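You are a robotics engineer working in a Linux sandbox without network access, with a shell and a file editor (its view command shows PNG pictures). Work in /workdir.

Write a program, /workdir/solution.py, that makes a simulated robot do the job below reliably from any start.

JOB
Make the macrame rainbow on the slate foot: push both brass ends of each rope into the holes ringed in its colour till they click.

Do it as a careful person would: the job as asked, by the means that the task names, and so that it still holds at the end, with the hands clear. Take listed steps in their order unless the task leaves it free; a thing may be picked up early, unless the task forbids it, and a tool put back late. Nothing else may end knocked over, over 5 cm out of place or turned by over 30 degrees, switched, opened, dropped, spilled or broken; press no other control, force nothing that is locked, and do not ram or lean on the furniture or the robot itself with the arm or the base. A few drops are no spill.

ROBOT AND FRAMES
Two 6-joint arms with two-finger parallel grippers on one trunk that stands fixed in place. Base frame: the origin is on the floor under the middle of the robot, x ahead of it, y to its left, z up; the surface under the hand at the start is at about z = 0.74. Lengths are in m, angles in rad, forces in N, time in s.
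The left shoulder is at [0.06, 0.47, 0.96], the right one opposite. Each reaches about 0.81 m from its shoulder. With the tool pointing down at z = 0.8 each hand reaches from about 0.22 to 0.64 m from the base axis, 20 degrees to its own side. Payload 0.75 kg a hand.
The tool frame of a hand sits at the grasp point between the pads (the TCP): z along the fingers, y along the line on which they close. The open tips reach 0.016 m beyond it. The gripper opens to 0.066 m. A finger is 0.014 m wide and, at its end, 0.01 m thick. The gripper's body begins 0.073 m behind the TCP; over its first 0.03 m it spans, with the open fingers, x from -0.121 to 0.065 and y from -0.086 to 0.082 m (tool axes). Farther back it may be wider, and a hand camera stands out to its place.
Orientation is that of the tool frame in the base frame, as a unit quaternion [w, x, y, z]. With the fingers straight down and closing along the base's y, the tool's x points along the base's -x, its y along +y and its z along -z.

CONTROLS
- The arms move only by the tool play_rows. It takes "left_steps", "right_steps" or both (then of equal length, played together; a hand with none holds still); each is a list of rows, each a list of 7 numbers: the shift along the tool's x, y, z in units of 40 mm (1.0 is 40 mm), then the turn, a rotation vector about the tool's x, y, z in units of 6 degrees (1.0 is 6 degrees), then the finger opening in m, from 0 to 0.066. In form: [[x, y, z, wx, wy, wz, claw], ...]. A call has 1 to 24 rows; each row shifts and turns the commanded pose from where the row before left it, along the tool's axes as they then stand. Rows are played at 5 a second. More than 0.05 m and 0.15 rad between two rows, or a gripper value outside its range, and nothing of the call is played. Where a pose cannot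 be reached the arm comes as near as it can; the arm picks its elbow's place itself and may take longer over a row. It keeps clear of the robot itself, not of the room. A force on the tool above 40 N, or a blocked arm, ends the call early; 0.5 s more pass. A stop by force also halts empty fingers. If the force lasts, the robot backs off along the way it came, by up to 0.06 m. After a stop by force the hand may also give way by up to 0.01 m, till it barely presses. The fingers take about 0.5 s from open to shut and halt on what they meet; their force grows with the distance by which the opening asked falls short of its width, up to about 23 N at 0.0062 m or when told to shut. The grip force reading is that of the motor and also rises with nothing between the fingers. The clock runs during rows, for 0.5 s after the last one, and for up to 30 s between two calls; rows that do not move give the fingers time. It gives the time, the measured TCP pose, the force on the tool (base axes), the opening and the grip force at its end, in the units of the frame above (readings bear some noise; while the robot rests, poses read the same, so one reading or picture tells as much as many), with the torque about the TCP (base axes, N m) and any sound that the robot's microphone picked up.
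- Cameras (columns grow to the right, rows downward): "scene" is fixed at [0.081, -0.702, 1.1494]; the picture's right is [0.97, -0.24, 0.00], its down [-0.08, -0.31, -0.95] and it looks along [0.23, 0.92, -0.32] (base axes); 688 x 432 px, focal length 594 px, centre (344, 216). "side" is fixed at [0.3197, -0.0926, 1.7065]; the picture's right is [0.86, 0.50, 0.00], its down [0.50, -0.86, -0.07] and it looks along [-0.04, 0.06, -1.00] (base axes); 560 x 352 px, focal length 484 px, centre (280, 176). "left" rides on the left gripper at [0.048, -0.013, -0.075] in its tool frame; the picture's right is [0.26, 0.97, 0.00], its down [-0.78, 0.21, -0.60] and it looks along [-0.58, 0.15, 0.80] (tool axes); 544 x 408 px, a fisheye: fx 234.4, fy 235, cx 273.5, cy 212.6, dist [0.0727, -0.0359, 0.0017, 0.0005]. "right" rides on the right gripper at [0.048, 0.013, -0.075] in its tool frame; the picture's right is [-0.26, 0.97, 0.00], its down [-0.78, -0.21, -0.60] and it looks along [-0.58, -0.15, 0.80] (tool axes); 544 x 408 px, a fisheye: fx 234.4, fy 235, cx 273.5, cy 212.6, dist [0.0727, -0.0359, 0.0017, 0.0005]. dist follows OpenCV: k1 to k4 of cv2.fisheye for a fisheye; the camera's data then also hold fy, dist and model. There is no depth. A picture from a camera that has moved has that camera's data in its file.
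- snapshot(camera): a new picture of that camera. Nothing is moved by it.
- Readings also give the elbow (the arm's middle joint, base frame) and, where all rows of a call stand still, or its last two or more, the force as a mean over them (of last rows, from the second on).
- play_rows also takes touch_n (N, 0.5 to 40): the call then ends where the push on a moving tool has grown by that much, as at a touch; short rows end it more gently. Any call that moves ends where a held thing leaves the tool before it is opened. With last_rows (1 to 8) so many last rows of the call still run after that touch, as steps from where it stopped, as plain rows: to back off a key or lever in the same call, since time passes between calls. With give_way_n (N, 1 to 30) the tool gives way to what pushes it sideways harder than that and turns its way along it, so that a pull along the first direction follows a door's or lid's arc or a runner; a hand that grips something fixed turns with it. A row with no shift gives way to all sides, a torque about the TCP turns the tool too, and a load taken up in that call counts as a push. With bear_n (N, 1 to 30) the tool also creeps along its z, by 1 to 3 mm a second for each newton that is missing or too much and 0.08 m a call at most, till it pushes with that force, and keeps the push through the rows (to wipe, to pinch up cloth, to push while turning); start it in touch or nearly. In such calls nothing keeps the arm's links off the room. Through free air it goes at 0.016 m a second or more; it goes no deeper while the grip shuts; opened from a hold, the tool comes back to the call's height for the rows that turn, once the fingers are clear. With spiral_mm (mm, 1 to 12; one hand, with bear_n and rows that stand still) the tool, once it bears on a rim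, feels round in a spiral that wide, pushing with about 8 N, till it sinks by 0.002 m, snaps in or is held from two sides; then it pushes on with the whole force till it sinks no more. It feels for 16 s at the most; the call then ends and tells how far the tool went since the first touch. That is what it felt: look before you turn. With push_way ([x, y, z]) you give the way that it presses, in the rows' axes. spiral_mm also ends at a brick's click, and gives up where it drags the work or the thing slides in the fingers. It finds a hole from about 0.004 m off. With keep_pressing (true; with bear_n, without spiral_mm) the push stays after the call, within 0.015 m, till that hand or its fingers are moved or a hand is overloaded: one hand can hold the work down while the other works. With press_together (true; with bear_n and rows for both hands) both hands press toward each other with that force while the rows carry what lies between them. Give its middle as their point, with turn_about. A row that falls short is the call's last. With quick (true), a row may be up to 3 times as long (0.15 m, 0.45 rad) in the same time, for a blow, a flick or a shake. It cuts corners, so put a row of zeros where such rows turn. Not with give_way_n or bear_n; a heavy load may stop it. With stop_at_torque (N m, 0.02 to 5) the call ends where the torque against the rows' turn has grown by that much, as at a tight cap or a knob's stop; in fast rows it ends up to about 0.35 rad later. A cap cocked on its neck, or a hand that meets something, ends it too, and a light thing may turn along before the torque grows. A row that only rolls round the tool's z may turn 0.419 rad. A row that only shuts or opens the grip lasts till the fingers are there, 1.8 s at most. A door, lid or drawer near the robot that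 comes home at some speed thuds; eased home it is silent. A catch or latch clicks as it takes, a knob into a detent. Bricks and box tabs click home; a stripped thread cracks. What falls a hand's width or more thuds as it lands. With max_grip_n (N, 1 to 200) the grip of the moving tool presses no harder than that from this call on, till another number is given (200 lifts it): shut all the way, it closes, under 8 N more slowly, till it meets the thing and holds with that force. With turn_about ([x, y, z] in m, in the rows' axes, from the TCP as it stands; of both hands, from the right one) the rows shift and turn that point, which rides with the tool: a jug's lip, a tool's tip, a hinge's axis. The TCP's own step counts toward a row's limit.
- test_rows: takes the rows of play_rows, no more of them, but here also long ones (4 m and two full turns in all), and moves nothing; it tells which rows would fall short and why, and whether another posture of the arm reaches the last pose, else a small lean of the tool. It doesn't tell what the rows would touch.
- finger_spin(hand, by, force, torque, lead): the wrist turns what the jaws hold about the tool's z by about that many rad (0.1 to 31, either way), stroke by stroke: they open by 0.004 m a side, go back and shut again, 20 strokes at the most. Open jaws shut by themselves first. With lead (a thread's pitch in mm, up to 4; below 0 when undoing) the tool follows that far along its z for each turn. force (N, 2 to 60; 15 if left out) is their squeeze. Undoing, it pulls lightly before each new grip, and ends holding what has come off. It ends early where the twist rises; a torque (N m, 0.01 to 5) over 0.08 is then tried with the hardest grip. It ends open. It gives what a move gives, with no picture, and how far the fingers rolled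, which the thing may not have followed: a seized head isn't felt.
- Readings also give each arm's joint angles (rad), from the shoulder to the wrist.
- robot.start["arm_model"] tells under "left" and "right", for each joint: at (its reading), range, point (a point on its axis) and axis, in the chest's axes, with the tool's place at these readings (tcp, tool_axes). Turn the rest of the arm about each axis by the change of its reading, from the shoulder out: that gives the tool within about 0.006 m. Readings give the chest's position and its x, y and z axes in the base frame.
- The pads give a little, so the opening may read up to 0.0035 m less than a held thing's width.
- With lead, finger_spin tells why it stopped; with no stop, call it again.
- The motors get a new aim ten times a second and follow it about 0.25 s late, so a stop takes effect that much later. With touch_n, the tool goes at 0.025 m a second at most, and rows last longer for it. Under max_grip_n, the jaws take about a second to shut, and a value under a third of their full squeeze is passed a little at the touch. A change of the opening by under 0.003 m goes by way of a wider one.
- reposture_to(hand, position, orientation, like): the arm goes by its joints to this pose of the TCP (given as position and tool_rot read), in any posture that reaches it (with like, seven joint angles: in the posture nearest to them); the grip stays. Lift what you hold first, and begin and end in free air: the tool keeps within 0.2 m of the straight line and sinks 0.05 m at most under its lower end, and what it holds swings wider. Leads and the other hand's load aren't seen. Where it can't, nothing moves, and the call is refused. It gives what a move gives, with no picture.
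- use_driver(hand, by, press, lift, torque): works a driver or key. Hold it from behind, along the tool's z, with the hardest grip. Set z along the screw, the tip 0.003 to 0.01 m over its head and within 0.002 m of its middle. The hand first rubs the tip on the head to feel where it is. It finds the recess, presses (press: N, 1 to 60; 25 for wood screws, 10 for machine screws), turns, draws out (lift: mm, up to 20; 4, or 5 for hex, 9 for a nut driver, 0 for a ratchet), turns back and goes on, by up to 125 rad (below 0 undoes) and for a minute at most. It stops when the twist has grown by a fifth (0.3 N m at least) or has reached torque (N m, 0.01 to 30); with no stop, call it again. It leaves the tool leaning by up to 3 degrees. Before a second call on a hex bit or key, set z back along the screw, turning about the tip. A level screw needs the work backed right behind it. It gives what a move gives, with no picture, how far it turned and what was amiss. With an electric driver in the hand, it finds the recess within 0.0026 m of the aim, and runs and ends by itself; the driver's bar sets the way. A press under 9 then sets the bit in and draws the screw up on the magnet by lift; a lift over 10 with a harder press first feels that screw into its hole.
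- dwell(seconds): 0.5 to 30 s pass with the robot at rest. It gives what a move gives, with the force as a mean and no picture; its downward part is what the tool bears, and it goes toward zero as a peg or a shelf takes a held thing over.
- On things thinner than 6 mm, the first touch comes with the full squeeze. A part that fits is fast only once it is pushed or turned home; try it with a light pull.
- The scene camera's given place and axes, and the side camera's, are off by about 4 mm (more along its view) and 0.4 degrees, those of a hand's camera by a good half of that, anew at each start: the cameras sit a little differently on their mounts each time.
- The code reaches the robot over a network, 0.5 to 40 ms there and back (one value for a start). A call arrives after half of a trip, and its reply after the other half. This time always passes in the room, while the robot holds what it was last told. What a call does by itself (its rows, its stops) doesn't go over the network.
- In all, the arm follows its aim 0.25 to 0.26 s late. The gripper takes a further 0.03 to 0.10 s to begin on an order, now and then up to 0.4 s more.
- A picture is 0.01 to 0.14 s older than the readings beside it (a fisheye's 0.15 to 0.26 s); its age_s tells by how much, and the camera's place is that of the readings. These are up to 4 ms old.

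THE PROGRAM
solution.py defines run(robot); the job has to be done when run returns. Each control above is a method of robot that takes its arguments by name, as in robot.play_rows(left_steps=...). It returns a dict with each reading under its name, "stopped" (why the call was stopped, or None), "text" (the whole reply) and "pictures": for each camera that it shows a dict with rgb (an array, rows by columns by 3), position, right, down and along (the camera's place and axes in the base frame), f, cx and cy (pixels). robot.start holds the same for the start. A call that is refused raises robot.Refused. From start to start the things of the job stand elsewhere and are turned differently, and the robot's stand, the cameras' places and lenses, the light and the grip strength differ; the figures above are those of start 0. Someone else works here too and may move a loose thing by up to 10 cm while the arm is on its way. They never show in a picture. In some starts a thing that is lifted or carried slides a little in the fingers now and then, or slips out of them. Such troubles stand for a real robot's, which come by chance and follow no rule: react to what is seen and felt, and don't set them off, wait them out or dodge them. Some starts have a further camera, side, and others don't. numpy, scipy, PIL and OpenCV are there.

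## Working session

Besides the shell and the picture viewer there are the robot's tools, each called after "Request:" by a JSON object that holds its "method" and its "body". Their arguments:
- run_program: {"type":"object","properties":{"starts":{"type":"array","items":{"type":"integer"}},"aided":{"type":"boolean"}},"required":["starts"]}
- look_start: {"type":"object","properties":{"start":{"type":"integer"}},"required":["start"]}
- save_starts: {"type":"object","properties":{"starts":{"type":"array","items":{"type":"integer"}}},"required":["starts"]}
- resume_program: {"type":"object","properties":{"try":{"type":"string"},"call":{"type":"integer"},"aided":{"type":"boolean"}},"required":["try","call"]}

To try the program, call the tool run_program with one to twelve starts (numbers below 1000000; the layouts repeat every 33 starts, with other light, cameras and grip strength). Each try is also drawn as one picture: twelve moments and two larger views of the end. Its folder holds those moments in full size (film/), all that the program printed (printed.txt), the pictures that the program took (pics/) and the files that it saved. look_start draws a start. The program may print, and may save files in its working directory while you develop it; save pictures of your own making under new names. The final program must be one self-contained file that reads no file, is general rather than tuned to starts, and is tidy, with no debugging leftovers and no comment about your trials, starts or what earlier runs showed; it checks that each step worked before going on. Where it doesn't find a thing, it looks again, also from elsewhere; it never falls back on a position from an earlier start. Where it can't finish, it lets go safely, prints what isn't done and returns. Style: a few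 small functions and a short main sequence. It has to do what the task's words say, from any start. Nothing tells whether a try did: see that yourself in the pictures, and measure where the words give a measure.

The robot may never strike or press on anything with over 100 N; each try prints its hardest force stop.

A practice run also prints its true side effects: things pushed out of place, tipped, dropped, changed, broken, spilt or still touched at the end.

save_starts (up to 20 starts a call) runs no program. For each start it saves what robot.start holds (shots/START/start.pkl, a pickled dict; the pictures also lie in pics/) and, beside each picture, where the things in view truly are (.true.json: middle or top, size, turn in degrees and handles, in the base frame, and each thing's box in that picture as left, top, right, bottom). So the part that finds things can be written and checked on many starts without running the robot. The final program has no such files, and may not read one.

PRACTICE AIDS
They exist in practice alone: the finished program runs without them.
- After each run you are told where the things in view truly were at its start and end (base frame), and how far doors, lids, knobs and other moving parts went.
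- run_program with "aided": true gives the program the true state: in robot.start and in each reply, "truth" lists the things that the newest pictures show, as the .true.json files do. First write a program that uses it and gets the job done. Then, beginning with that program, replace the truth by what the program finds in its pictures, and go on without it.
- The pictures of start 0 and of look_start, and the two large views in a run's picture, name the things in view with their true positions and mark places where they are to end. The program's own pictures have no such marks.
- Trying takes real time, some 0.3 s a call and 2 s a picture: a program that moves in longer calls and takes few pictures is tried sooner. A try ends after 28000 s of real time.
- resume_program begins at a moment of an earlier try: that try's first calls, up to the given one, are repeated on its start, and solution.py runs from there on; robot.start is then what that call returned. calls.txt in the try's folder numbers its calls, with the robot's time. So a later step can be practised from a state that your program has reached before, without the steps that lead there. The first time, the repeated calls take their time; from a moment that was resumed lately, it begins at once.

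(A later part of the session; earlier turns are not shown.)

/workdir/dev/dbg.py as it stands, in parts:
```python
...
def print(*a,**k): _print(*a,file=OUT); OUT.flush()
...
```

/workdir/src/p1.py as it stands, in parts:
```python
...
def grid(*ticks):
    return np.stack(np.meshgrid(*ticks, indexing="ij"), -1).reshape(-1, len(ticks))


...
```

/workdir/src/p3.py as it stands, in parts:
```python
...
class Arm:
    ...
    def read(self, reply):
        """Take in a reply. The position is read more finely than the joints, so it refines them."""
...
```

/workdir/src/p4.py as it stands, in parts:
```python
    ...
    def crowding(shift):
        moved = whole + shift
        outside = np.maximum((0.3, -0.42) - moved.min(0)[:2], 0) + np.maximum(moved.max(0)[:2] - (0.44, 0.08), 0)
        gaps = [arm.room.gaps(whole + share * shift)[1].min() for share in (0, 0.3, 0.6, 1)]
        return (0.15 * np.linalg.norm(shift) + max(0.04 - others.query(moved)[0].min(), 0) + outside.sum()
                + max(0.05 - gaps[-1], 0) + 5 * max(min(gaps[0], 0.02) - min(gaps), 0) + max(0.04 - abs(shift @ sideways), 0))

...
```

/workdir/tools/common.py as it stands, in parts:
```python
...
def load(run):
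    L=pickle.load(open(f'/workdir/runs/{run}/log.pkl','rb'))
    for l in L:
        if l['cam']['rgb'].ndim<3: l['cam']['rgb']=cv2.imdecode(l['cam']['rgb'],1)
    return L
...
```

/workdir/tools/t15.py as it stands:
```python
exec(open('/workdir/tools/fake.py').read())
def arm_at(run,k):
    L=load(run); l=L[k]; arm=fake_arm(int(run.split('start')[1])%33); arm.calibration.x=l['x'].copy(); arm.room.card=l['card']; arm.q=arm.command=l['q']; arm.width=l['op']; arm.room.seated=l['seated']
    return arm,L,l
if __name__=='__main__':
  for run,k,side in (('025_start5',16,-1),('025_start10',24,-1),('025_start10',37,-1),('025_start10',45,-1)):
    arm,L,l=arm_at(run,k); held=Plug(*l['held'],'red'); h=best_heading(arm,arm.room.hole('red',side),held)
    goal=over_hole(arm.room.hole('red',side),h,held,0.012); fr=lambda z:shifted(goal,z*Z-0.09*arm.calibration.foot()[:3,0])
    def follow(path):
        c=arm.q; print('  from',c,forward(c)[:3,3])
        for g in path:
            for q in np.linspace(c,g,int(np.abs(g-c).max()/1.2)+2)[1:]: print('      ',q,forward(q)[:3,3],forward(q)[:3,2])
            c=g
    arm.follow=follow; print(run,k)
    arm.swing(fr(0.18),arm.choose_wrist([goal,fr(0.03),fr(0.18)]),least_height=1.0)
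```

```bash
cd /workdir && cat src/p4.py
```

```text
# ---------------------------------------------------------------- planning

RELEASE_OPENING, APPROACH = 0.02, 0.06
Grasp = collections.namedtuple("Grasp", "cost plug tool opening")


def ideal_hold(angle):
    """A plug in the tool frame, gripped behind the ferrule's middle, its pin at an angle to the fingers."""
    axis = np.array([np.sin(angle), 0, np.cos(angle)])
    return Plug(np.array([0.002, 0, 0.01]) + 0.0025 * axis, axis)


def holding(plug, sideways, held):
    """The tool pose that puts the held plug in another's place, the fingers closing along `sideways`."""
    return plug.frame(sideways) @ np.linalg.inv(held.frame(Y))


def drawn_back(tool, distance=APPROACH):
    return tool @ pose(-distance * Z)


def over_hole(hole, heading, held, height):
    return holding(Plug(hole + (height + PIN_TIP) * Z, -Z), turn(Z * heading) @ Y, held)


def best_heading(arm, hole, held):
    """From which direction the hand best puts the held plug in a hole, or None."""
    options = []
    for off_square in np.radians(np.arange(-40, 41, 4)):
        heading = arm.calibration.x[-1] + off_square
        tools = [over_hole(hole, heading, held, height) for height in (-0.014, 0.02)]
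        if arm.choose_wrist(tools):
            gap = arm.room.clearance(tools, RELEASE_OPENING)
            stretch = np.linalg.norm(to_world(tools[0], -HAND * Z) - SHOULDER)
            if gap > 0.001:
                options.append((abs(off_square) + 200 * max(0.006 - gap, 0) + 30 * max(stretch - 0.575, 0), heading))
    return min(options)[1] if options else None


def grasps(arm, plug, ropes, angles):
    """Ways to grip a plug, the best first: deep, with room for the hand, and with no rope under the fingers."""
    cells = np.vstack([*ropes.values(), np.zeros(3)])
    others = cKDTree(cells[plug.distance(cells, 0.03) > 0.0115])
    across = plug.frame(unit(np.cross(plug.axis, (0.1, 0.2, 1))))[:3, :3]
    options = []
    for opening in (0.021, 0.029):
        fingers = np.vstack([finger_points(opening, side) for side in (-1, 1)])
        for angle, roll in np.radians(grid(angles, np.arange(0, 360, 5))):
            tool = holding(plug, across @ (np.cos(roll), np.sin(roll), 0), ideal_hold(angle))
            shallow = max(TABLE + 0.0005 - to_world(tool, fingers)[:, 2].min(), 0) / max(-tool[2, 2], 0.15)
            way_in = [drawn_back(tool, shallow + back) for back in (0, 0.015, 0.035, APPROACH)]
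            if tool[2, 2] > -0.15 or shallow > 0.0045 or not arm.choose_wrist(way_in):
                continue
            tips, body = (np.vstack([to_world(t, points) for t in way_in]) for points in (fingers, HAND_BODY))
            gap = min(arm.room.gaps(tips)[1].min(), np.min(arm.room.gaps(body)) - 0.006)
            if gap > 0.001:
                on_tips, on_body = (np.maximum(0.005 - others.query(points, distance_upper_bound=0.01)[0], 0)
                                    for points in (tips, body))
                cost = (200 * shallow + 150 * max(0.008 - gap, 0) + 150 * on_tips.max() + 3 * on_tips.sum()
                        + 60 * on_body.max() + np.radians(max(angles)) - angle + 40 * (0.029 - opening))
                options.append(Grasp(cost, plug, way_in[0], opening))
    return sorted(options, key=lambda grasp: grasp.cost)


def leash_path(arm, q, held, goal):
    """Joint angles that take a plug whose rope is already fast to a tool pose by the short way, or None."""
    start = arm.calibration.hand(q)
    first, last = (to_world(tool, held.centre) for tool in (start, goal))
    rotation = twist_between(start, goal)[3:]
    shares = np.linspace(0, 1, int(np.linalg.norm(rotation) / 0.3) + 3)
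    for rise in (0.008, 0.025, 0.05):
        path = [q]
        for share in shares:
            axes = start[:3, :3] @ turn(share * rotation)
            centre = first + share * (last - first)
            centre[2] = max(first[2], last[2]) + rise
            options = [arm.calibration.joints_for(pose(centre - axes @ held.centre, axes), wrist) for wrist in (1, -1)]
            options = [option for option in options if option is not None and np.abs(option - path[-1]).max() < 1]
            if not options:
                break
            path.append(min(options, key=lambda option: np.abs(option - path[-1]).max()))
        else:
            if arm.room.clearance([arm.calibration.hand(q) for q in path[1:]], 0.015) > 0.004:
                return path[1:]
    return None


def plan_grasp(arm, plugs, ropes):
    """The best grasp of any of these plugs and the wrist's bend for it; a second end must also reach its hole."""
    options = [grasp for plug in plugs for grasp in grasps(arm, plug, ropes, (46, 54, 62))[:25]]
    for grasp in sorted(options, key=lambda grasp: grasp.cost - 3 * grasp.plug.score):
        held, taken = grasp.plug.seen_from(grasp.tool), arm.room.seated[grasp.plug.colour]
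        if not taken:
            return grasp, arm.choose_wrist([drawn_back(grasp.tool), grasp.tool])
        hole = arm.room.hole(held.colour, -min(taken))
        heading = best_heading(arm, hole, held)
        for wrist in (1, -1) if heading is not None else ():
            if arm.choose_wrist([drawn_back(grasp.tool), grasp.tool], [wrist]) and leash_path(
                    arm, arm.calibration.joints_for(grasp.tool, wrist), held, over_hole(hole, heading, held, 0.012)):
                return grasp, wrist
    return None, None


def rope_pieces(cells):
    """Short pieces of a rope on the table, each facing both ways, in the form of plugs."""
    pieces = []
    for near in sorted(cKDTree(cells).query_ball_point(cells, 0.015), key=len, reverse=True):
        centre = np.r_[cells[near, :2].mean(0), TABLE + FERRULE_RADIUS]
        if len(near) > 20 and all(np.linalg.norm(centre - piece.centre) > 0.025 for piece in pieces):
            axis = np.r_[np.linalg.svd(cells[near, :2] - centre[:2])[2][0], 0]
            pieces += [Plug(centre, axis), Plug(centre, -axis)]
    return pieces


def plan_drag(arm, colour, plugs, ropes):
    """Where to grip a lying rope and how to shift it into the open, with the wrist's bend.

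    The shift goes partly sideways and the grip leads it, which draws the two ends apart.
    """
    lying = arm.room.lying_part(ropes[colour])
    whole = np.vstack([lying[::10], *(plug.tip() for plug in plugs)])
    sideways = np.r_[np.linalg.svd(lying[:, :2] - lying[:, :2].mean(0), full_matrices=False)[2][1], 0]
    cells = np.vstack(list(ropes.values()))
    others = cKDTree(np.vstack([cells[cKDTree(whole).query(cells)[0] > 0.018], np.zeros(3)]))

    def crowding(shift):
        moved = whole + shift
        outside = np.maximum((0.3, -0.42) - moved.min(0)[:2], 0) + np.maximum(moved.max(0)[:2] - (0.44, 0.08), 0)
        gaps = [arm.room.gaps(whole + share * shift)[1].min() for share in (0, 0.3, 0.6, 1)]
        return (0.15 * np.linalg.norm(shift) + max(0.04 - others.query(moved)[0].min(), 0) + outside.sum()
                + max(0.05 - gaps[-1], 0) + 5 * max(min(gaps[0], 0.02) - min(gaps), 0) + max(0.04 - abs(shift @ sideways), 0))

    shifts = grid(np.arange(-0.2, 0.21, 0.02), np.arange(-0.32, 0.3, 0.02), [0])
    options = [grasp for piece in rope_pieces(lying) for grasp in grasps(arm, piece, ropes, (60, 90))[:2]]
    for shift in sorted(shifts[np.linalg.norm(shifts, axis=1) > 0.045], key=crowding)[:10]:
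        lead = 4 * unit(shift) + 10 * sideways * np.sign(shift @ sideways)
        for grasp in sorted(options, key=lambda grasp: grasp.cost - grasp.plug.centre @ lead):
            way = [shifted(grasp.tool, share * shift + 0.008 * Z) for share in np.linspace(0, 1, 6)]
            wrist = arm.choose_wrist([drawn_back(grasp.tool), *way, drawn_back(way[-1])])
            if wrist and arm.room.clearance(way, grasp.opening) > 0.004:
                return grasp, wrist, shift
    return None, None, None


# ---------------------------------------------------------------- the steps

def survey_foot(arm):
    """Find the foot and the card beside it."""
    views = []
    for x, y, heading, tilt in ((0.48, -0.08, 0, 12), (0.48, -0.2, 10, 25), (0.5, 0.05, 30, 30), (0.4, -0.1, 0, 0)):
        views += arm.views_of((x, y, TABLE), [(heading, tilt, 0.33)])
        if arm.calibration.foot_known():
            beside = to_world(arm.calibration.foot(), 0.16 * Y - 0.03 * X)
            arm.room.card = find_card(views + arm.views_of(beside, [(20, 20, 0.3), (90, 20, 0.3)]))
            return
    raise Trouble("the foot was not found")


def survey_rope(arm, colour, attempt):
    """Views of a rope's loose ends from several sides, other ones at each attempt."""
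    swerve, x = ((0, 0.36), (25, 0.45), (-20, 0.28))[attempt % 3]
    if arm.room.seated[colour]:
        views, target = [], to_world(arm.calibration.foot(), -0.04 * X)
        sights = ((0, 0, 0.3), (40, 40, 0.24), (-15, 40, 0.24), (10, 60, 0.22))
    else:
        views = [view for y in (-0.08, -0.28) for view in arm.views_of((x, y, TABLE), [(0, 0, 0.38)])]
        target = np.mean(arm.room.lying_part(find_ropes(views)[colour]), 0)
        sights = ((0, -18, 0.24), (60, 20, 0.24), (90, -20, 0.24))
    return views + arm.views_of(target, [(heading + swerve, *rest) for heading, *rest in sights])


def loose_ends(room, views, colour):
    plugs = [plug for plug in find_plugs(views)
             if plug.colour == colour and np.all(room.gaps(np.array([plug.centre, plug.tip()]))[1] > (0.003, -0.004))]
    return [plug for plug in plugs if plug.score > plugs[0].score - 0.15][:2 - len(room.seated[colour])]


def close_on(arm, tool, opening):
    """Move in along the fingers, which may just meet the table, and shut them."""
    arm.opening = opening
    arm.settle(drawn_back(tool, 0.022), 0.0015)
    arm.glide(tool, 0.006)
    arm.relax()
    if np.linalg.norm(arm.tool[:3, 3] - tool[:3, 3]) > 0.007:
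        raise Trouble("something is in the fingers' way")
    arm.grip(0)


def drag_clear(arm, grasp, wrist, shift):
    """Draw a rope across the table, out from among the others."""
    arm.swing(drawn_back(grasp.tool), wrist)
    close_on(arm, grasp.tool, grasp.opening)
    if arm.width < 0.006:
        raise Trouble("the fingers missed the rope")
    for step in (0.008 * Z, shift + 0.008 * Z, shift + 0.002 * Z):
        arm.glide(shifted(grasp.tool, step), 0.01)
    let_go(arm)


def pick_up(arm, grasp, wrist, views):
    """Look at the plug once more from close by and grip it. Returns it in the tool frame."""
    arm.swing(drawn_back(grasp.tool), wrist)
    close = arm.look()
    plug = refine_plug(views + [close], grasp.plug, 0.002)
    if score_plugs([close], plug.centre[None], plug.axis[None], 1.5)[0] < 0.45:
        raise Trouble("the plug is not where it was seen")
    tool = holding(plug, grasp.tool[:3, 1], grasp.plug.seen_from(grasp.tool))
    tool[2, 3] += max(TABLE + 0.0005 - to_world(tool, hand_points(grasp.opening))[:, 2].min(), 0)
    close_on(arm, tool, grasp.opening)
    if not 0.0125 < arm.width < 0.0165:
        raise Trouble("the fingers did not close on the ferrule")
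    plug.colour = grasp.plug.colour
    return check_hold(arm, plug.seen_from(arm.tool))


def check_hold(arm, held, view=None):
    """Look, and measure the plug between the fingers anew."""
    view = view or arm.look()
    if arm.width < 0.0125:
        raise Trouble("the plug slipped out of the fingers")
    return measure_held(view, arm.calibration.seat(), held)


def lift_out(arm, held):
    """Lift a rope by one end and let it hang. Returns the held plug and the side of the foot for it."""
    arm.glide(shifted(arm.tool, 0.04 * Z), 0.01)
    held = check_hold(arm, held)
    hanging = over_hole(to_world(arm.calibration.foot(), -0.1 * X), arm.calibration.x[-1], held, 0.18)
    arm.swing(hanging, arm.choose_wrist([hanging]), least_height=1.0)
    view = arm.look()
    beside = grid([0], np.linspace(0.02, 0.08, 30), np.linspace(-0.06, 0.06, 30))
    places = {side: to_world(arm.tool, held.centre) + side * beside @ arm.calibration.foot()[:3, :3].T for side in (1, -1)}
    rope_on = {side: np.sum(view.shows(held.colour, at) + view.shows("yellow", at)) for side, at in places.items()}
    return check_hold(arm, held, view), min(rope_on, key=rope_on.get)


def carry(arm, held, side):
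    """Bring the held plug upright over its hole. Returns it as measured there, and the hand's heading.

    A first end comes in low from the front, so that the other one trails in front of the foot.
    """
    heading = best_heading(arm, arm.room.hole(held.colour, side), held)
    if heading is None:
        raise Trouble("the hole is out of reach")

    def goal():
        return over_hole(arm.room.hole(held.colour, side), heading, held, 0.012)

    def in_front(height):
        return shifted(goal(), height * Z - 0.09 * arm.calibration.foot()[:3, 0])

    if arm.room.seated[held.colour]:
        path = leash_path(arm, arm.q, held, goal())
        if path is None:
            raise Trouble("no way to the hole")
        arm.follow(path)
    else:
        arm.swing(in_front(0.17), arm.choose_wrist([in_front(0.17), in_front(0.03), goal()]))
        arm.glide(in_front(0.03))
        held = check_hold(arm, held)
        arm.glide(goal(), 0.012)
    return check_hold(arm, held), heading


def pin_depth(arm, held):
    return FOOT_TOP - to_world(arm.tool, held.tip())[2]


def enter_hole(arm, held, side, heading, probe):
    """Hover over the hole, a little beyond or short of it by `probe`, and lower the pin gently."""
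    for _ in range(3):
        goal = over_hole(arm.room.hole(held.colour, side) + probe * turn(Z * heading) @ X, heading, held, 0.003)
        miss = to_world(arm.tool, held.tip()) - to_world(goal, held.tip())
        if np.linalg.norm(miss * (1, 1, 0.4)) < 0.0012:
            break
        arm.settle(goal)
        held = check_hold(arm, held)
    for depth in (0.003, 0.006, 0.009, 0.009):
        arm.glide(shifted(goal, -depth * Z), 0.003)
    return held


def press(arm, held):
    """Press the pin down, rocking it if it sticks, then pull lightly. True if it clicked and holds."""
    arm.heard = ""
    for rock in (0, 5, -10, 10, -5):
        rows = [[0, 0, 0, 0, rock / 6 / 8 * (k < 8), 0, 0] for k in range(24)]
        arm.read(arm.robot.play_rows(right_steps=rows, bear_n=20, give_way_n=1, push_way=(-arm.tool[2, :3]).tolist(),
                                     turn_about=held.tip().tolist()))
        if "snap" in arm.heard:
            break
    arm.relax()
    arm.calibration.doubt_foot(0.002)
    pulled = shifted(arm.tool, 0.007 * Z)
    for _ in range(2):
        arm.glide(pulled, 0.004)
    arm.relax()
    return "snap" in arm.heard and pin_depth(arm, held) > 0.01


def push_home(arm, held, side, heading):
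    for probe in (-0.001, -0.0035, 0.0015, -0.001, -0.006, 0.004):
        held = enter_hole(arm, held, side, heading, probe)
        if pin_depth(arm, held) > 0.003 and press(arm, held):
            arm.room.seated[held.colour].add(side)
            return let_go(arm)
        arm.relax()
        for _ in range(2):
            arm.glide(shifted(arm.tool, (pin_depth(arm, held) + 0.007) * Z), 0.004)
        held = check_hold(arm, held)
    raise Trouble("the pin did not go home")


def let_go(arm):
    """Open a little, back away, and open wide."""
    arm.grip(min(max(RELEASE_OPENING, arm.width + 0.004, arm.opening), WIDE_OPEN))
    arm.glide(drawn_back(arm.tool, 0.035), 0.008)
    arm.glide(shifted(drawn_back(arm.tool, 0.05), 0.02 * Z))
    arm.grip(WIDE_OPEN)


def set_down(arm):
    """Lower what the hand holds to the table, clear of the foot."""
    points = np.vstack([hand_points(RELEASE_OPENING), ideal_hold(np.radians(54)).tip()])
    for back in np.arange(0, 0.15, 0.02):
        above_table = shifted(arm.tool, -back * arm.calibration.foot()[:3, 0])
        drop = arm.room.gaps(to_world(above_table, points))[0].min() - 0.008
        if drop < 0.01 or all(arm.room.gaps(to_world(above_table, points) - share * drop * Z)[1].min() > 0.008
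                              for share in (0, 0.5, 1)):
            break
    if drop >= 0.01:
        for tool in (shifted(arm.tool, 0.015 * Z), shifted(above_table, 0.015 * Z), shifted(above_table, -drop * Z)):
            arm.glide(tool, 0.01)


def recover(arm):
    """After a step went wrong: take the load off the hand, put down what it holds and let go."""
    for step in (Arm.relax, set_down, let_go, let_go):
        if arm.opening < WIDE_OPEN and (step is not set_down or arm.opening < 0.006 < arm.width):
            with contextlib.suppress(Trouble, arm.robot.Refused):
                step(arm)


def grip_loose_end(arm, colour, attempt):
    """Find a loose end and grip it, first drawing the rope into the open if its ends are hard to get at."""
    for good_enough in (0.6 if attempt % 3 else 1.5, 2, np.inf):
        views = survey_rope(arm, colour, attempt)
        plugs, ropes = loose_ends(arm.room, views, colour), find_ropes(views)
        grasp, wrist = plan_grasp(arm, plugs, ropes)
        if arm.room.seated[colour] or grasp and grasp.cost < good_enough or good_enough == np.inf:
            break
        drag = plan_drag(arm, colour, plugs, ropes)
        if drag[0] is None:
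            break
        drag_clear(arm, *drag)
    if grasp is None:
        raise Trouble("no loose end can be gripped")
    return pick_up(arm, grasp, wrist, views)


def plug_one_end(arm, colour, attempt):
    held, taken = grip_loose_end(arm, colour, attempt), arm.room.seated[colour]
    held, side = (held, -min(taken)) if taken else lift_out(arm, held)
    held, heading = carry(arm, held, side)
    push_home(arm, held, side, heading)


def inspect(arm):
    """Look at the rainbow, and strike off any end whose rope does not rise from its hole."""
    views = arm.views_of(arm.calibration.foot()[:3, 3], [(20, 45, 0.26), (-10, 45, 0.26)])
    for colour, sides in arm.room.seated.items():
        for side in list(sides):
            rising = arm.room.hole(colour, side) + grid([0], [-0.003, 0, 0.003], [0.031, 0.035, 0.039])
            if views and max(view.shows(colour, rising).mean() for view in views) < 0.3:
                sides.remove(side)


def run(robot):
    park_left_hand(robot)
    arm = Arm(robot)
    arm.look()
    failures = collections.Counter()
    while colour := next((c for c, sides in arm.room.seated.items() if len(sides) < 2 and failures[c] < 7), None):
        try:
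            if arm.room.card is None:
                survey_foot(arm)
            plug_one_end(arm, colour, failures[colour])
            if len(arm.room.seated[colour]) == 2:
                inspect(arm)
        except (Trouble, robot.Refused) as trouble:
            print(f"{colour} rope: {trouble}")
            failures[colour] += 1
            recover(arm)
    for colour, sides in arm.room.seated.items():
        if len(sides) < 2:
            print(f"Not done: {2 - len(sides)} end(s) of the {colour} rope are not plugged in.")
```

```bash
cd /workdir && cat dev/dbg.py mk.sh tools/brief.sh tools/t13.py tools/show.py; ls; ls runs 2>/dev/null | tail -30
```

```text
# ======== debugging (never in the final program)
import pickle,time,traceback,sys
np.set_printoptions(precision=4,suppress=True,linewidth=200)
LOG=[]; G={'stop':None}; OUT=open('trace.txt','w')
_print=print
def print(*a,**k): _print(*a,file=OUT); OUT.flush()
class Done(BaseException): pass
class Spy:
    def __init__(s,robot): s.r=robot; s.start=robot.start; s.Refused=robot.Refused; s.t=0; s.n=0; s.truth=robot.start.get('truth')
    def __getattr__(s,k):
        f=getattr(s.r,k)
        def g(**kw):
            try: r=f(**kw)
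            except s.Refused as e: print('   [%d] REFUSED'%s.n,k,e); raise
            s.n+=1; s.t=r.get('time_s',s.t)
            if k=='snapshot': s.truth=r.get('truth')
            ex={a:b for a,b in r.items() if b and not a.startswith(('left','right_','chest','right j','text','head','time','truth','pict','stops so'))}
            if 'bear_n' in kw: print('   [%d] bear F %s z %.4f'%(s.n,r['right_ft_force'],r['right_position'][2]))
            if ex: print('   [%d %.1f %s]'%(s.n,s.t,k),str(ex)[:200])
            return r
        return g
def say(*a): r=G['robot']; print('[%d %.0fs v%d]'%(r.n,r.t,len(LOG)-1),*a)
_sight=Calibration.sight_foot
def sight(s,v): v.rings=_sight(s,v); return v.rings
Calibration.sight_foot=sight
_look=Arm.look
def look(s):
    G['arm']=s; before=s.calibration.x[18:].copy()
    v=_look(s); c=s.calibration
    v.truth=s.robot.truth; v.index=len(LOG)
    cam=dict(v.picture); cam['rgb']=cv2.imencode('.png',cam['rgb'])[1]
    LOG.append(dict(cam=cam,pose=v.pose,seat=c.seat(),op=s.width,foot=c.foot(),card=s.room.card,truth=s.robot.truth,q=s.q,tool=s.tool,rings=getattr(v,'rings',0),call=s.robot.n,t=s.robot.t,x=c.x.copy(),seated={k:set(x) for k,x in s.room.seated.items()},fn=[f.name for f in traceback.extract_stack()[-5:-1]]))
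    if before[0] and np.linalg.norm(before[:2]-c.x[18:20])>0.012: say('FOOT MOVED',before,c.x[18:])
    for t in v.truth or []:
        if 'slate' in t['name']: G['foot']=t
    return v
Arm.look=look
def trace(name,after):
    f=globals()[name]
    def g(*a,**k):
        t=time.time(); r=f(*a,**k); m=after(r,*a)
        if m is not None: say(name,m,'(%.1fs)'%(time.time()-t))
        G['n']=G.get('n',0)+(name=='recover')
        if G['n']>=G.get('max',3) or G['stop'] and G['stop'](name): raise Done
        return r
    globals()[name]=g
def onfoot(p): return to_local(G['arm'].calibration.foot(),p)
def mm(p): return (np.asarray(p)*1000).round(1)
def _hold(r,arm,held,*a):
    LOG[-1].update(held=(r.centre,r.axis),guess=(held.centre,held.axis))
    tip=onfoot(to_world(arm.tool,r.tip()))
    return 'c %s ang %.1f yaw %.1f fit %.2f tip %s rings %s F %s w %.4f'%(mm(r.centre),np.degrees(np.arctan2(r.axis[0],r.axis[2])),np.degrees(r.axis[1]),r.score,mm(tip),LOG[-1]['rings'],arm.force.round(0),arm.width)
trace('check_hold',_hold)
def _ends(r,room,views,colour):
    LOG[-1]['survey']=[v.index for v in views]
    return colour+' '+' '.join('%.2f@%s%s'%(p.score,mm(p.centre).round(),p.axis.round(1)) for p in r)
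trace('loose_ends',_ends)
def _g(g): return 'cost %.2f at %s (foot %s) ax %s z %s op %.3f'%(g.cost,mm(g.plug.centre).round(),mm(onfoot(g.plug.centre)).round(),g.plug.axis.round(2),g.tool[:3,2].round(2),g.opening)
trace('plan_grasp',lambda r,*a:'none' if r[0] is None else _g(r[0])+' wrist %d'%r[1])
trace('plan_drag',lambda r,*a:'none' if r[0] is None else _g(r[0])+' wrist %d shift %s'%r[1:])
trace('lift_out',lambda r,*a:'side %d'%r[1])
trace('drag_clear',lambda r,*a:'done')
trace('pick_up',lambda r,arm,*a:'held %s ang %.0f fit %.2f w %.4f'%(mm(r.centre),np.degrees(np.arctan2(r.axis[0],r.axis[2])),r.score,arm.width))
trace('survey_foot',lambda r,arm:'foot %s card %s'%(arm.calibration.x[18:],None if arm.room.card is None else arm.room.card[:2,[3,0]].T.round(2).tolist()))
trace('carry',lambda r,arm,*a:'heading %.0f held %s ang %.0f fit %.2f'%(np.degrees(r[1]-arm.calibration.x[-1]),mm(r[0].centre),np.degrees(np.arctan2(r[0].axis[0],r[0].axis[2])),r[0].score))
trace('push_home',lambda r,*a:'OK')
trace('recover',lambda r,arm:'opening %.3f'%arm.width)
trace('inspect',lambda r,arm:arm.room.seated)
trace('press',lambda r,arm,held:'%s depth %.1f'%(r,1000*pin_depth(arm,held)))
trace('enter_hole',lambda r,arm,h,s,hd,p:'probe %.1f depth %.1f tip %s'%(p*1000,1000*pin_depth(arm,r),mm(onfoot(to_world(arm.tool,r.tip())))))
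def mtrace(name):
    f=getattr(Arm,name)
    def g(s,tool,*a,**k):
        r=f(s,tool,*a,**k); d=twist_between(tool,s.tool)
        if traceback.extract_stack()[-2].name!='settle': say('    ',name,'miss',mm(s.tool[:3,3]-tool[:3,3]),np.degrees(d[3:]).round(1),'F',s.force.round(0))
        return r
    setattr(Arm,name,g)
mtrace('glide'); mtrace('settle')
trace('refine_plug',lambda r,views,p,*a:'moved %s score %.2f close %.2f'%(mm(r.centre-p.centre),r.score,score_plugs(views[-1:],r.centre[None],r.axis[None],1.5)[0][0]) if traceback.extract_stack()[-3].name=='pick_up' else None)
_run=run
def run(robot):
    G['robot']=Spy(robot)
    try: _run(G['robot'])
    except Done: pass
    except Exception: traceback.print_exc(file=OUT)
    finally:
        pickle.dump(LOG,open('log.pkl','wb')); print('SEATED',G['arm'].room.seated); _print('SEATED',G['arm'].room.seated); OUT.close()
#!/bin/bash
# usage: mk.sh True|False [extra python line]
cd /workdir; (cat src/p?.py; echo; echo "AIDED=$1"; cat dev/dbg.py; echo "$2") > solution.py; python -m py_compile solution.py && echo built
#!/bin/bash
# key events of runs
for r in "$@"; do echo "#### $r"; grep -v "^$\|glide\|settle\|check_hold\|push_home OK\|survey_foot\|snap\|bear F" /workdir/runs/$r/trace.txt | sed -e 's/ ([0-9.]*s)$//; s/\[ /[/g; s/\. / /g; s/\.\]/]/g' | tr -s ' ' | cut -c1-170; done
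exec(open('/workdir/tools/t15.py').read().split("if __name__")[0])
# plan on logged surveys: t13.py RUN:view ...
ims=[]
for a in sys.argv[1:]:
    run,k=a.split(':'); k=int(k); L=load(run); l=L[k]; arm=fake_arm(int(run.split('start')[1])%33)
    F=l['foot']; arm.calibration.x[18:]=[*F[:2,3],np.arctan2(F[1,0],F[0,0])]; arm.room.seated={c:l['seated'][c] for c in HOLE_OFFSET}
    if 'x' in l: arm.calibration.x=l['x']; arm.room.card=l['card']; arm.q=l['q']
    views=[mkview(L[i]) for i in l['survey']]; colour=[c for c in HOLE_OFFSET if len(l['seated'][c])<2][0]
    t=time.time(); plugs=loose_ends(arm.room,views,colour); ropes=find_ropes(views); t1=time.time()-t
    g,w=plan_grasp(arm,plugs,ropes); print(a,colour,'%.0fs'%t1,[((p.centre*1000).round(),round(p.score,2)) for p in plugs],'\n   grasp',g and ('%.2f'%g.cost,g.plug.centre,g.tool[:3,2].round(2),g.opening))
    t=time.time(); d=None
    if not arm.room.seated[colour]:
        d,w,s=plan_drag(arm,colour,plugs,ropes); print('   drag %.0fs'%(time.time()-t),d and ('%.2f'%d.cost,d.plug.centre,d.tool[:3,2].round(2),d.opening),s)
    im=np.full((260,350,3),60,np.uint8); px=lambda p:(int((0.2-p[1])*500),int((0.66-p[0])*500))
    for c,col in zip(HOLE_OFFSET,((0,0,255),(0,200,255),(255,150,0))):
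        for p in ropes[c]: cv2.circle(im,px(p),1,col,-1)
    cv2.polylines(im,[np.array([px(to_world(F,np.array([x*.0375,y*.13,0]))) for x,y in((1,1),(1,-1),(-1,-1),(-1,1))])],True,(200,200,200))
    for p in plugs: cv2.line(im,px(p.centre),px(p.tip()),(0,255,0),2)
    if d: cv2.arrowedLine(im,px(d.plug.centre),px(d.plug.centre+s),(255,255,255),1,tipLength=0.1)
    ims.append(im)
mont(ims,'/workdir/view/a.png',4,None,sys.argv[1:])
exec(open('/workdir/tools/common.py').read())
# show.py run idx,idx,... [cols] [width] [crop]
run=sys.argv[1]; L=load(run); ims=[]; idx=[int(i) for i in sys.argv[2].split(',')]
crop=len(sys.argv)>5
for i in idx:
    l=L[i]; v=mkview(l); im=l['cam']['rgb'][...,::-1].copy(); S=1
    if crop: S=4; im=cv2.resize(im,None,fx=S,fy=S,interpolation=cv2.INTER_CUBIC)
    if 'held' in l:
        p=Plug(*l['held']); px=v.project(plug_outline(p.seen_from(l['seat']))[0])
        for x,y in px: cv2.circle(im,(int((x+.5)*S),int((y+.5)*S)),1,(0,255,0),-1)
    if crop:
        P,_=foot_outline(to_local(l['foot'],l['pose'][:3,3]))
        for x,y in v.pixels(to_world(l['foot'],P[0])): cv2.circle(im,(int((x+.5)*S),int((y+.5)*S)),1,(255,255,0),-1)
        im=im[40*S:230*S,150*S:370*S]
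    ims.append(im)
mont(ims,'/workdir/view/a.png',int(sys.argv[3]) if len(sys.argv)>3 else 3,int(sys.argv[4]) if len(sys.argv)>4 else 544,[str(i) for i in idx])
__pycache__
dev
mk.sh
pics
rs.sh
runs
shots
solution.py
src
src_bak_024
start0
tools
view
011_start2
011_start5
011_start7
012_start7
013_start2
014_start2
015_start1
016_start0
017_start1
017_start10
017_start15
017_start20
017_start3
017_start4
017_start8
017_start9
018_start2
019_start2
020_start2
021_start2
022_start2
023_start2
024_start0
024_start20
024_start5
024_start8
025_start0
025_start10
025_start5
026_start5
```

View /workdir/start0/pics/000_side.png

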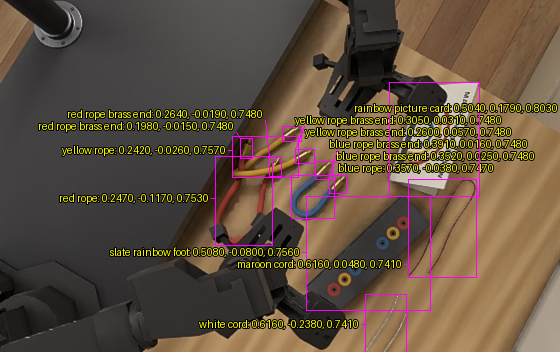

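```bash
cd /workdir && python - <<'E'
import re
s=open('src/p4.py').read()
old=s[s.index("    def crowding(shift):"):s.index("    shifts = grid(np.arange(-0.2, 0.21")]
new='''    def crowding(shift):
        way = [whole + share * shift for share in (0, 0.25, 0.5, 0.75, 1)]
        gaps = [arm.room.gaps(points)[1].min() for points in way]
        apart = np.array([others.query(points)[0] for points in way])
        outside = np.maximum((0.3, -0.42) - way[-1].min(0)[:2], 0) + np.maximum(way[-1].max(0)[:2] - (0.44, 0.08), 0)
        return (0.15 * np.linalg.norm(shift) + outside.sum() + max(0.04 - abs(shift @ sideways), 0)
                + max(0.05 - gaps[-1], 0) + 5 * max(min(gaps[0], 0.02) - min(gaps), 0)
                + 3 * max(0.04 - apart[-1].min(), 0) + np.mean(apart[1:] < 0.015))

'''
s=s.replace(old,new)
open('src/p4.py','w').write(s)
E
./mk.sh True; for r in 024_start0 024_start20 024_start5 024_start8 025_start0 025_start10 025_start5 022_start2; do python - <<E
import pickle
L=pickle.load(open('/workdir/runs/$r/log.pkl','rb'))
print('$r',[i for i,l in enumerate(L) if 'survey' in l])
E
done
```

```text
built
024_start0 [7, 12, 16]
024_start20 [8, 20, 27, 41]
024_start5 [7]
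024_start8 [7, 21, 29, 38]
025_start0 [8, 13, 18]
025_start10 [8, 13, 21, 29, 34, 42, 53, 64, 69, 74, 79, 84, 89, 94, 99, 104, 109, 117, 122, 130, 135, 143, 151, 156, 161, 168, 178, 182]
025_start5 [8, 13, 21, 24]
022_start2 [6, 16, 21, 30, 36, 51]
```

```bash
cd /workdir && python tools/t13.py 025_start5:21 022_start2:6 025_start0:8 024_start20:8 025_start5:8 024_start8:7 025_start10:8 025_start0:13 2>&1 | cut -c1-200
```

```text
025_start5:21 red 5s [(array([ 428., -166.,  748.]), np.float64(0.88))] 
   grasp None
   drag 6s ('0.53', array([ 0.391, -0.24 ,  0.747]), array([ 0., -0., -1.]), 0.029) [-0.02 -0.18  0.  ]
022_start2:6 red 3s [(array([293.,  20., 749.]), np.float64(0.84)), (array([253.,  24., 749.]), np.float64(0.81))] 
   grasp ('0.68', array([0.293, 0.02 , 0.749]), array([-0.  ,  0.45, -0.89]), 0.029)
   drag 7s ('0.29', array([ 0.26 , -0.149,  0.747]), array([-0.,  0., -1.]), 0.029) [ 0.02 -0.26  0.  ]
025_start0:8 red 6s [(array([184., -18., 749.]), np.float64(0.63)), (array([250., -22., 747.]), np.float64(0.55))] 
   grasp None
   drag 7s ('0.34', array([ 0.279, -0.144,  0.747]), array([-0.07,  0.01, -1.  ]), 0.029) [ 0.12 -0.18  0.  ]
024_start20:8 red 5s [(array([316., -19., 749.]), np.float64(0.88)), (array([277., -11., 748.]), np.float64(0.74))] 
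   grasp ('0.44', array([ 0.316, -0.019,  0.749]), array([ 0.1 ,  0.43, -0.9 ]), 0.029)
   drag 8s ('0.26', array([ 0.305, -0.169,  0.747]), array([ 0.03, -0.03, -1.  ]), 0.029) [ 0.02 -0.22  0.  ]
025_start5:8 red 7s [(array([191.,   4., 748.]), np.float64(0.76))] 
   grasp None
   drag 8s ('1.62', array([ 0.23 , -0.162,  0.747]), array([-0.38, -0.32, -0.87]), 0.029) [ 0.14 -0.22  0.  ]
024_start8:7 red 4s [(array([249., -21., 750.]), np.float64(0.92)), (array([211., -34., 749.]), np.float64(0.83))] 
   grasp ('1.17', array([ 0.249, -0.021,  0.75 ]), array([-0.3 ,  0.44, -0.85]), 0.029)
   drag 9s ('0.70', array([ 0.314, -0.156,  0.747]), array([-0.07,  0.01, -1.  ]), 0.029) [ 0.12 -0.22  0.  ]
025_start10:8 red 6s [] 
   grasp None
   drag 7s ('1.10', array([ 0.259, -0.137,  0.747]), array([-0.17,  0.01, -0.99]), 0.029) [ 0.1  -0.24  0.  ]
025_start0:13 red 6s [(array([ 376., -257.,  748.]), np.float64(0.7)), (array([ 279., -260.,  749.]), np.float64(0.59))] 
   grasp ('0.30', array([ 0.376, -0.257,  0.748]), array([ 0.14,  0.43, -0.89]), 0.029)
   drag 8s ('0.18', array([ 0.392, -0.38 ,  0.747]), array([ 0.01, -0.  , -1.  ]), 0.029) [0.08 0.   0.  ]
```

Request:
{"method": "run_program", "body": {"starts": [5,0,20,2], "aided": true}}

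```text
start 5: the program ran to its end; ended at 119 s after 87 calls; force stops 0; side effects: none; picture: runs/027_start5/film.png
truly, at the start (base frame, m): blue rope middle [0.395, -0.128, 0.747]; blue rope brass end middle [0.351, -0.082, 0.748], turned 24.0 degrees; blue rope brass end middle [0.388, -0.065, 0.748], turned -154.0 degrees; yellow rope middle [0.29, -0.044, 0.747]; yellow rope brass end middle [0.277, 0.042, 0.748], turned -17.0 degrees; yellow rope brass end middle [0.316, 0.034, 0.748], turned 170.0 degrees; red rope middle [0.219, -0.093, 0.747]; red rope brass end middle [0.199, 0.009, 0.748], turned 8.0 degrees; red rope brass end middle [0.238, 0.014, 0.748], turned -173.0 degrees; rainbow picture card middle [0.466, 0.168, 0.803], turned -96.0 degrees; slate rainbow foot middle [0.488, -0.136, 0.756], turned -96.0 degrees; maroon cord middle [0.616, 0.048, 0.741]; white cord middle [0.616, -0.238, 0.741]
truly, at the end (base frame, m): blue rope middle [0.395, -0.128, 0.747]; blue rope brass end middle [0.351, -0.082, 0.748], turned 19.0 degrees; blue rope brass end middle [0.388, -0.065, 0.748], turned -154.0 degrees; yellow rope middle [0.301, -0.045, 0.747]; yellow rope brass end middle [0.276, 0.039, 0.748], turned -3.0 degrees; yellow rope brass end middle [0.317, 0.035, 0.748], turned 177.0 degrees; red rope middle [0.353, -0.331, 0.747]; red rope brass end middle [0.285, -0.236, 0.748], turned 28.0 degrees; red rope brass end middle [0.391, -0.22, 0.748], turned -179.0 degrees; slate rainbow foot middle [0.488, -0.136, 0.756], turned -96.0 degrees; white cord middle [0.616, -0.238, 0.741]; maroon cord middle [0.616, 0.048, 0.741]
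SEATED {'red': set(), 'yellow': set(), 'blue': set()}

start 0: the program ran to its end; ended at 382 s after 270 calls; force stops 0; side effects: none; picture: runs/027_start0/film.png
truly, at the start (base frame, m): blue rope middle [0.357, -0.038, 0.747]; blue rope brass end middle [0.352, 0.025, 0.748], turned -15.0 degrees; blue rope brass end middle [0.391, 0.016, 0.748], turned 168.0 degrees; yellow rope middle [0.242, -0.026, 0.757]; yellow rope brass end middle [0.26, 0.057, 0.748], turned -114.0 degrees; yellow rope brass end middle [0.305, 0.031, 0.748], turned 157.0 degrees; red rope middle [0.247, -0.117, 0.753]; red rope brass end middle [0.198, -0.015, 0.748], turned -154.0 degrees; red rope brass end middle [0.264, -0.019, 0.748], turned 178.0 degrees; rainbow picture card middle [0.504, 0.179, 0.803], turned -79.0 degrees; slate rainbow foot middle [0.508, -0.08, 0.756], turned -107.0 degrees; maroon cord middle [0.616, 0.048, 0.741]; white cord middle [0.616, -0.238, 0.741]
truly, at the end (base frame, m): blue rope middle [0.358, -0.027, 0.747]; blue rope brass end middle [0.351, 0.037, 0.748], turned -13.0 degrees; blue rope brass end middle [0.396, 0.025, 0.748], turned 164.0 degrees; yellow rope middle [0.306, -0.147, 0.754]; yellow rope brass end middle [0.29, -0.066, 0.748], turned -179.0 degrees; yellow rope brass end middle [0.32, -0.063, 0.75], turned 174.0 degrees; red rope middle [0.496, -0.07, 0.874]; red rope brass end middle [0.478, -0.168, 0.779], turned -35.0 degrees; red rope brass end middle [0.532, 0.007, 0.778], turned -2.0 degrees; slate rainbow foot middle [0.505, -0.08, 0.756], turned -107.0 degrees; white cord middle [0.616, -0.238, 0.741]; rainbow picture card middle [0.504, 0.179, 0.803], turned -79.0 degrees; maroon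 cord middle [0.616, 0.048, 0.741]
SEATED {'red': {1, -1}, 'yellow': set(), 'blue': set()}

start 20: the program ran to its end; ended at 500 s after 364 calls; force stops 0; side effects: none; picture: runs/027_start20/film.png
truly, at the start (base frame, m): blue rope middle [0.44, -0.282, 0.747]; blue rope brass end middle [0.398, -0.234, 0.748], turned 21.0 degrees; blue rope brass end middle [0.435, -0.219, 0.748], turned -156.0 degrees; yellow rope middle [0.405, -0.133, 0.747]; yellow rope brass end middle [0.411, -0.049, 0.748], turned -27.0 degrees; yellow rope brass end middle [0.449, -0.061, 0.748], turned 165.0 degrees; red rope middle [0.294, -0.116, 0.747]; red rope brass end middle [0.291, -0.01, 0.748], turned -7.0 degrees; red rope brass end middle [0.33, -0.017, 0.748], turned 170.0 degrees; rainbow picture card middle [0.49, 0.101, 0.803], turned -72.0 degrees; slate rainbow foot middle [0.558, -0.161, 0.756], turned -89.0 degrees; maroon cord middle [0.666, -0.052, 0.741]; white cord middle [0.666, -0.338, 0.741]
truly, at the end (base frame, m): blue rope middle [0.551, -0.164, 0.838]; blue rope brass end middle [0.55, -0.199, 0.778], turned -14.0 degrees; blue rope brass end middle [0.549, -0.128, 0.778], turned -20.0 degrees; yellow rope middle [0.549, -0.164, 0.858]; yellow rope brass end middle [0.55, -0.227, 0.778], turned -1.0 degrees; yellow rope brass end middle [0.549, -0.1, 0.778], turned 14.0 degrees; red rope middle [0.553, -0.164, 0.877]; red rope brass end middle [0.55, -0.255, 0.779], turned 6.0 degrees; red rope brass end middle [0.549, -0.072, 0.778], turned 6.0 degrees; slate rainbow foot middle [0.55, -0.164, 0.756], turned -90.0 degrees; rainbow picture card middle [0.49, 0.101, 0.803], turned -72.0 degrees; maroon cord middle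 [0.666, -0.052, 0.741]; white cord middle [0.666, -0.338, 0.741]
SEATED {'red': {1, -1}, 'yellow': {1, -1}, 'blue': {1, -1}}

start 2: the program ran to its end; ended at 590 s after 417 calls; force stops 0; side effects: none; picture: runs/027_start2/film.png
truly, at the start (base frame, m): blue rope middle [0.397, -0.155, 0.747]; blue rope brass end middle [0.382, -0.094, 0.748], turned -115.0 degrees; blue rope brass end middle [0.421, -0.096, 0.748], turned 177.0 degrees; yellow rope middle [0.346, -0.049, 0.747]; yellow rope brass end middle [0.338, 0.036, 0.748], turned -24.0 degrees; yellow rope brass end middle [0.377, 0.03, 0.748], turned 175.0 degrees; red rope middle [0.267, -0.077, 0.747]; red rope brass end middle [0.262, 0.028, 0.748], turned -3.0 degrees; red rope brass end middle [0.301, 0.025, 0.748], turned 174.0 degrees; rainbow picture card middle [0.425, 0.189, 0.803], turned -95.0 degrees; slate rainbow foot middle [0.512, -0.08, 0.756], turned -96.0 degrees; maroon cord middle [0.616, 0.048, 0.741]
truly, at the end (base frame, m): blue rope middle [0.504, -0.084, 0.838]; blue rope brass end middle [0.498, -0.118, 0.778], turned -19.0 degrees; blue rope brass end middle [0.508, -0.048, 0.778], turned -18.0 degrees; yellow rope middle [0.504, -0.083, 0.858]; yellow rope brass end middle [0.494, -0.146, 0.778], turned -1.0 degrees; yellow rope brass end middle [0.512, -0.02, 0.778], turned 1.0 degrees; red rope middle [0.512, -0.086, 0.877]; red rope brass end middle [0.49, -0.174, 0.779], turned 22.0 degrees; red rope brass end middle [0.515, 0.007, 0.778], turned -2.0 degrees; slate rainbow foot middle [0.503, -0.083, 0.756], turned -98.0 degrees; rainbow picture card middle [0.441, 0.194, 0.803], turned -86.0 degrees; maroon cord middle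 [0.616, 0.048, 0.741]; white cord middle [0.616, -0.238, 0.741]
SEATED {'red': {1, -1}, 'yellow': {1, -1}, 'blue': {1, -1}}
```

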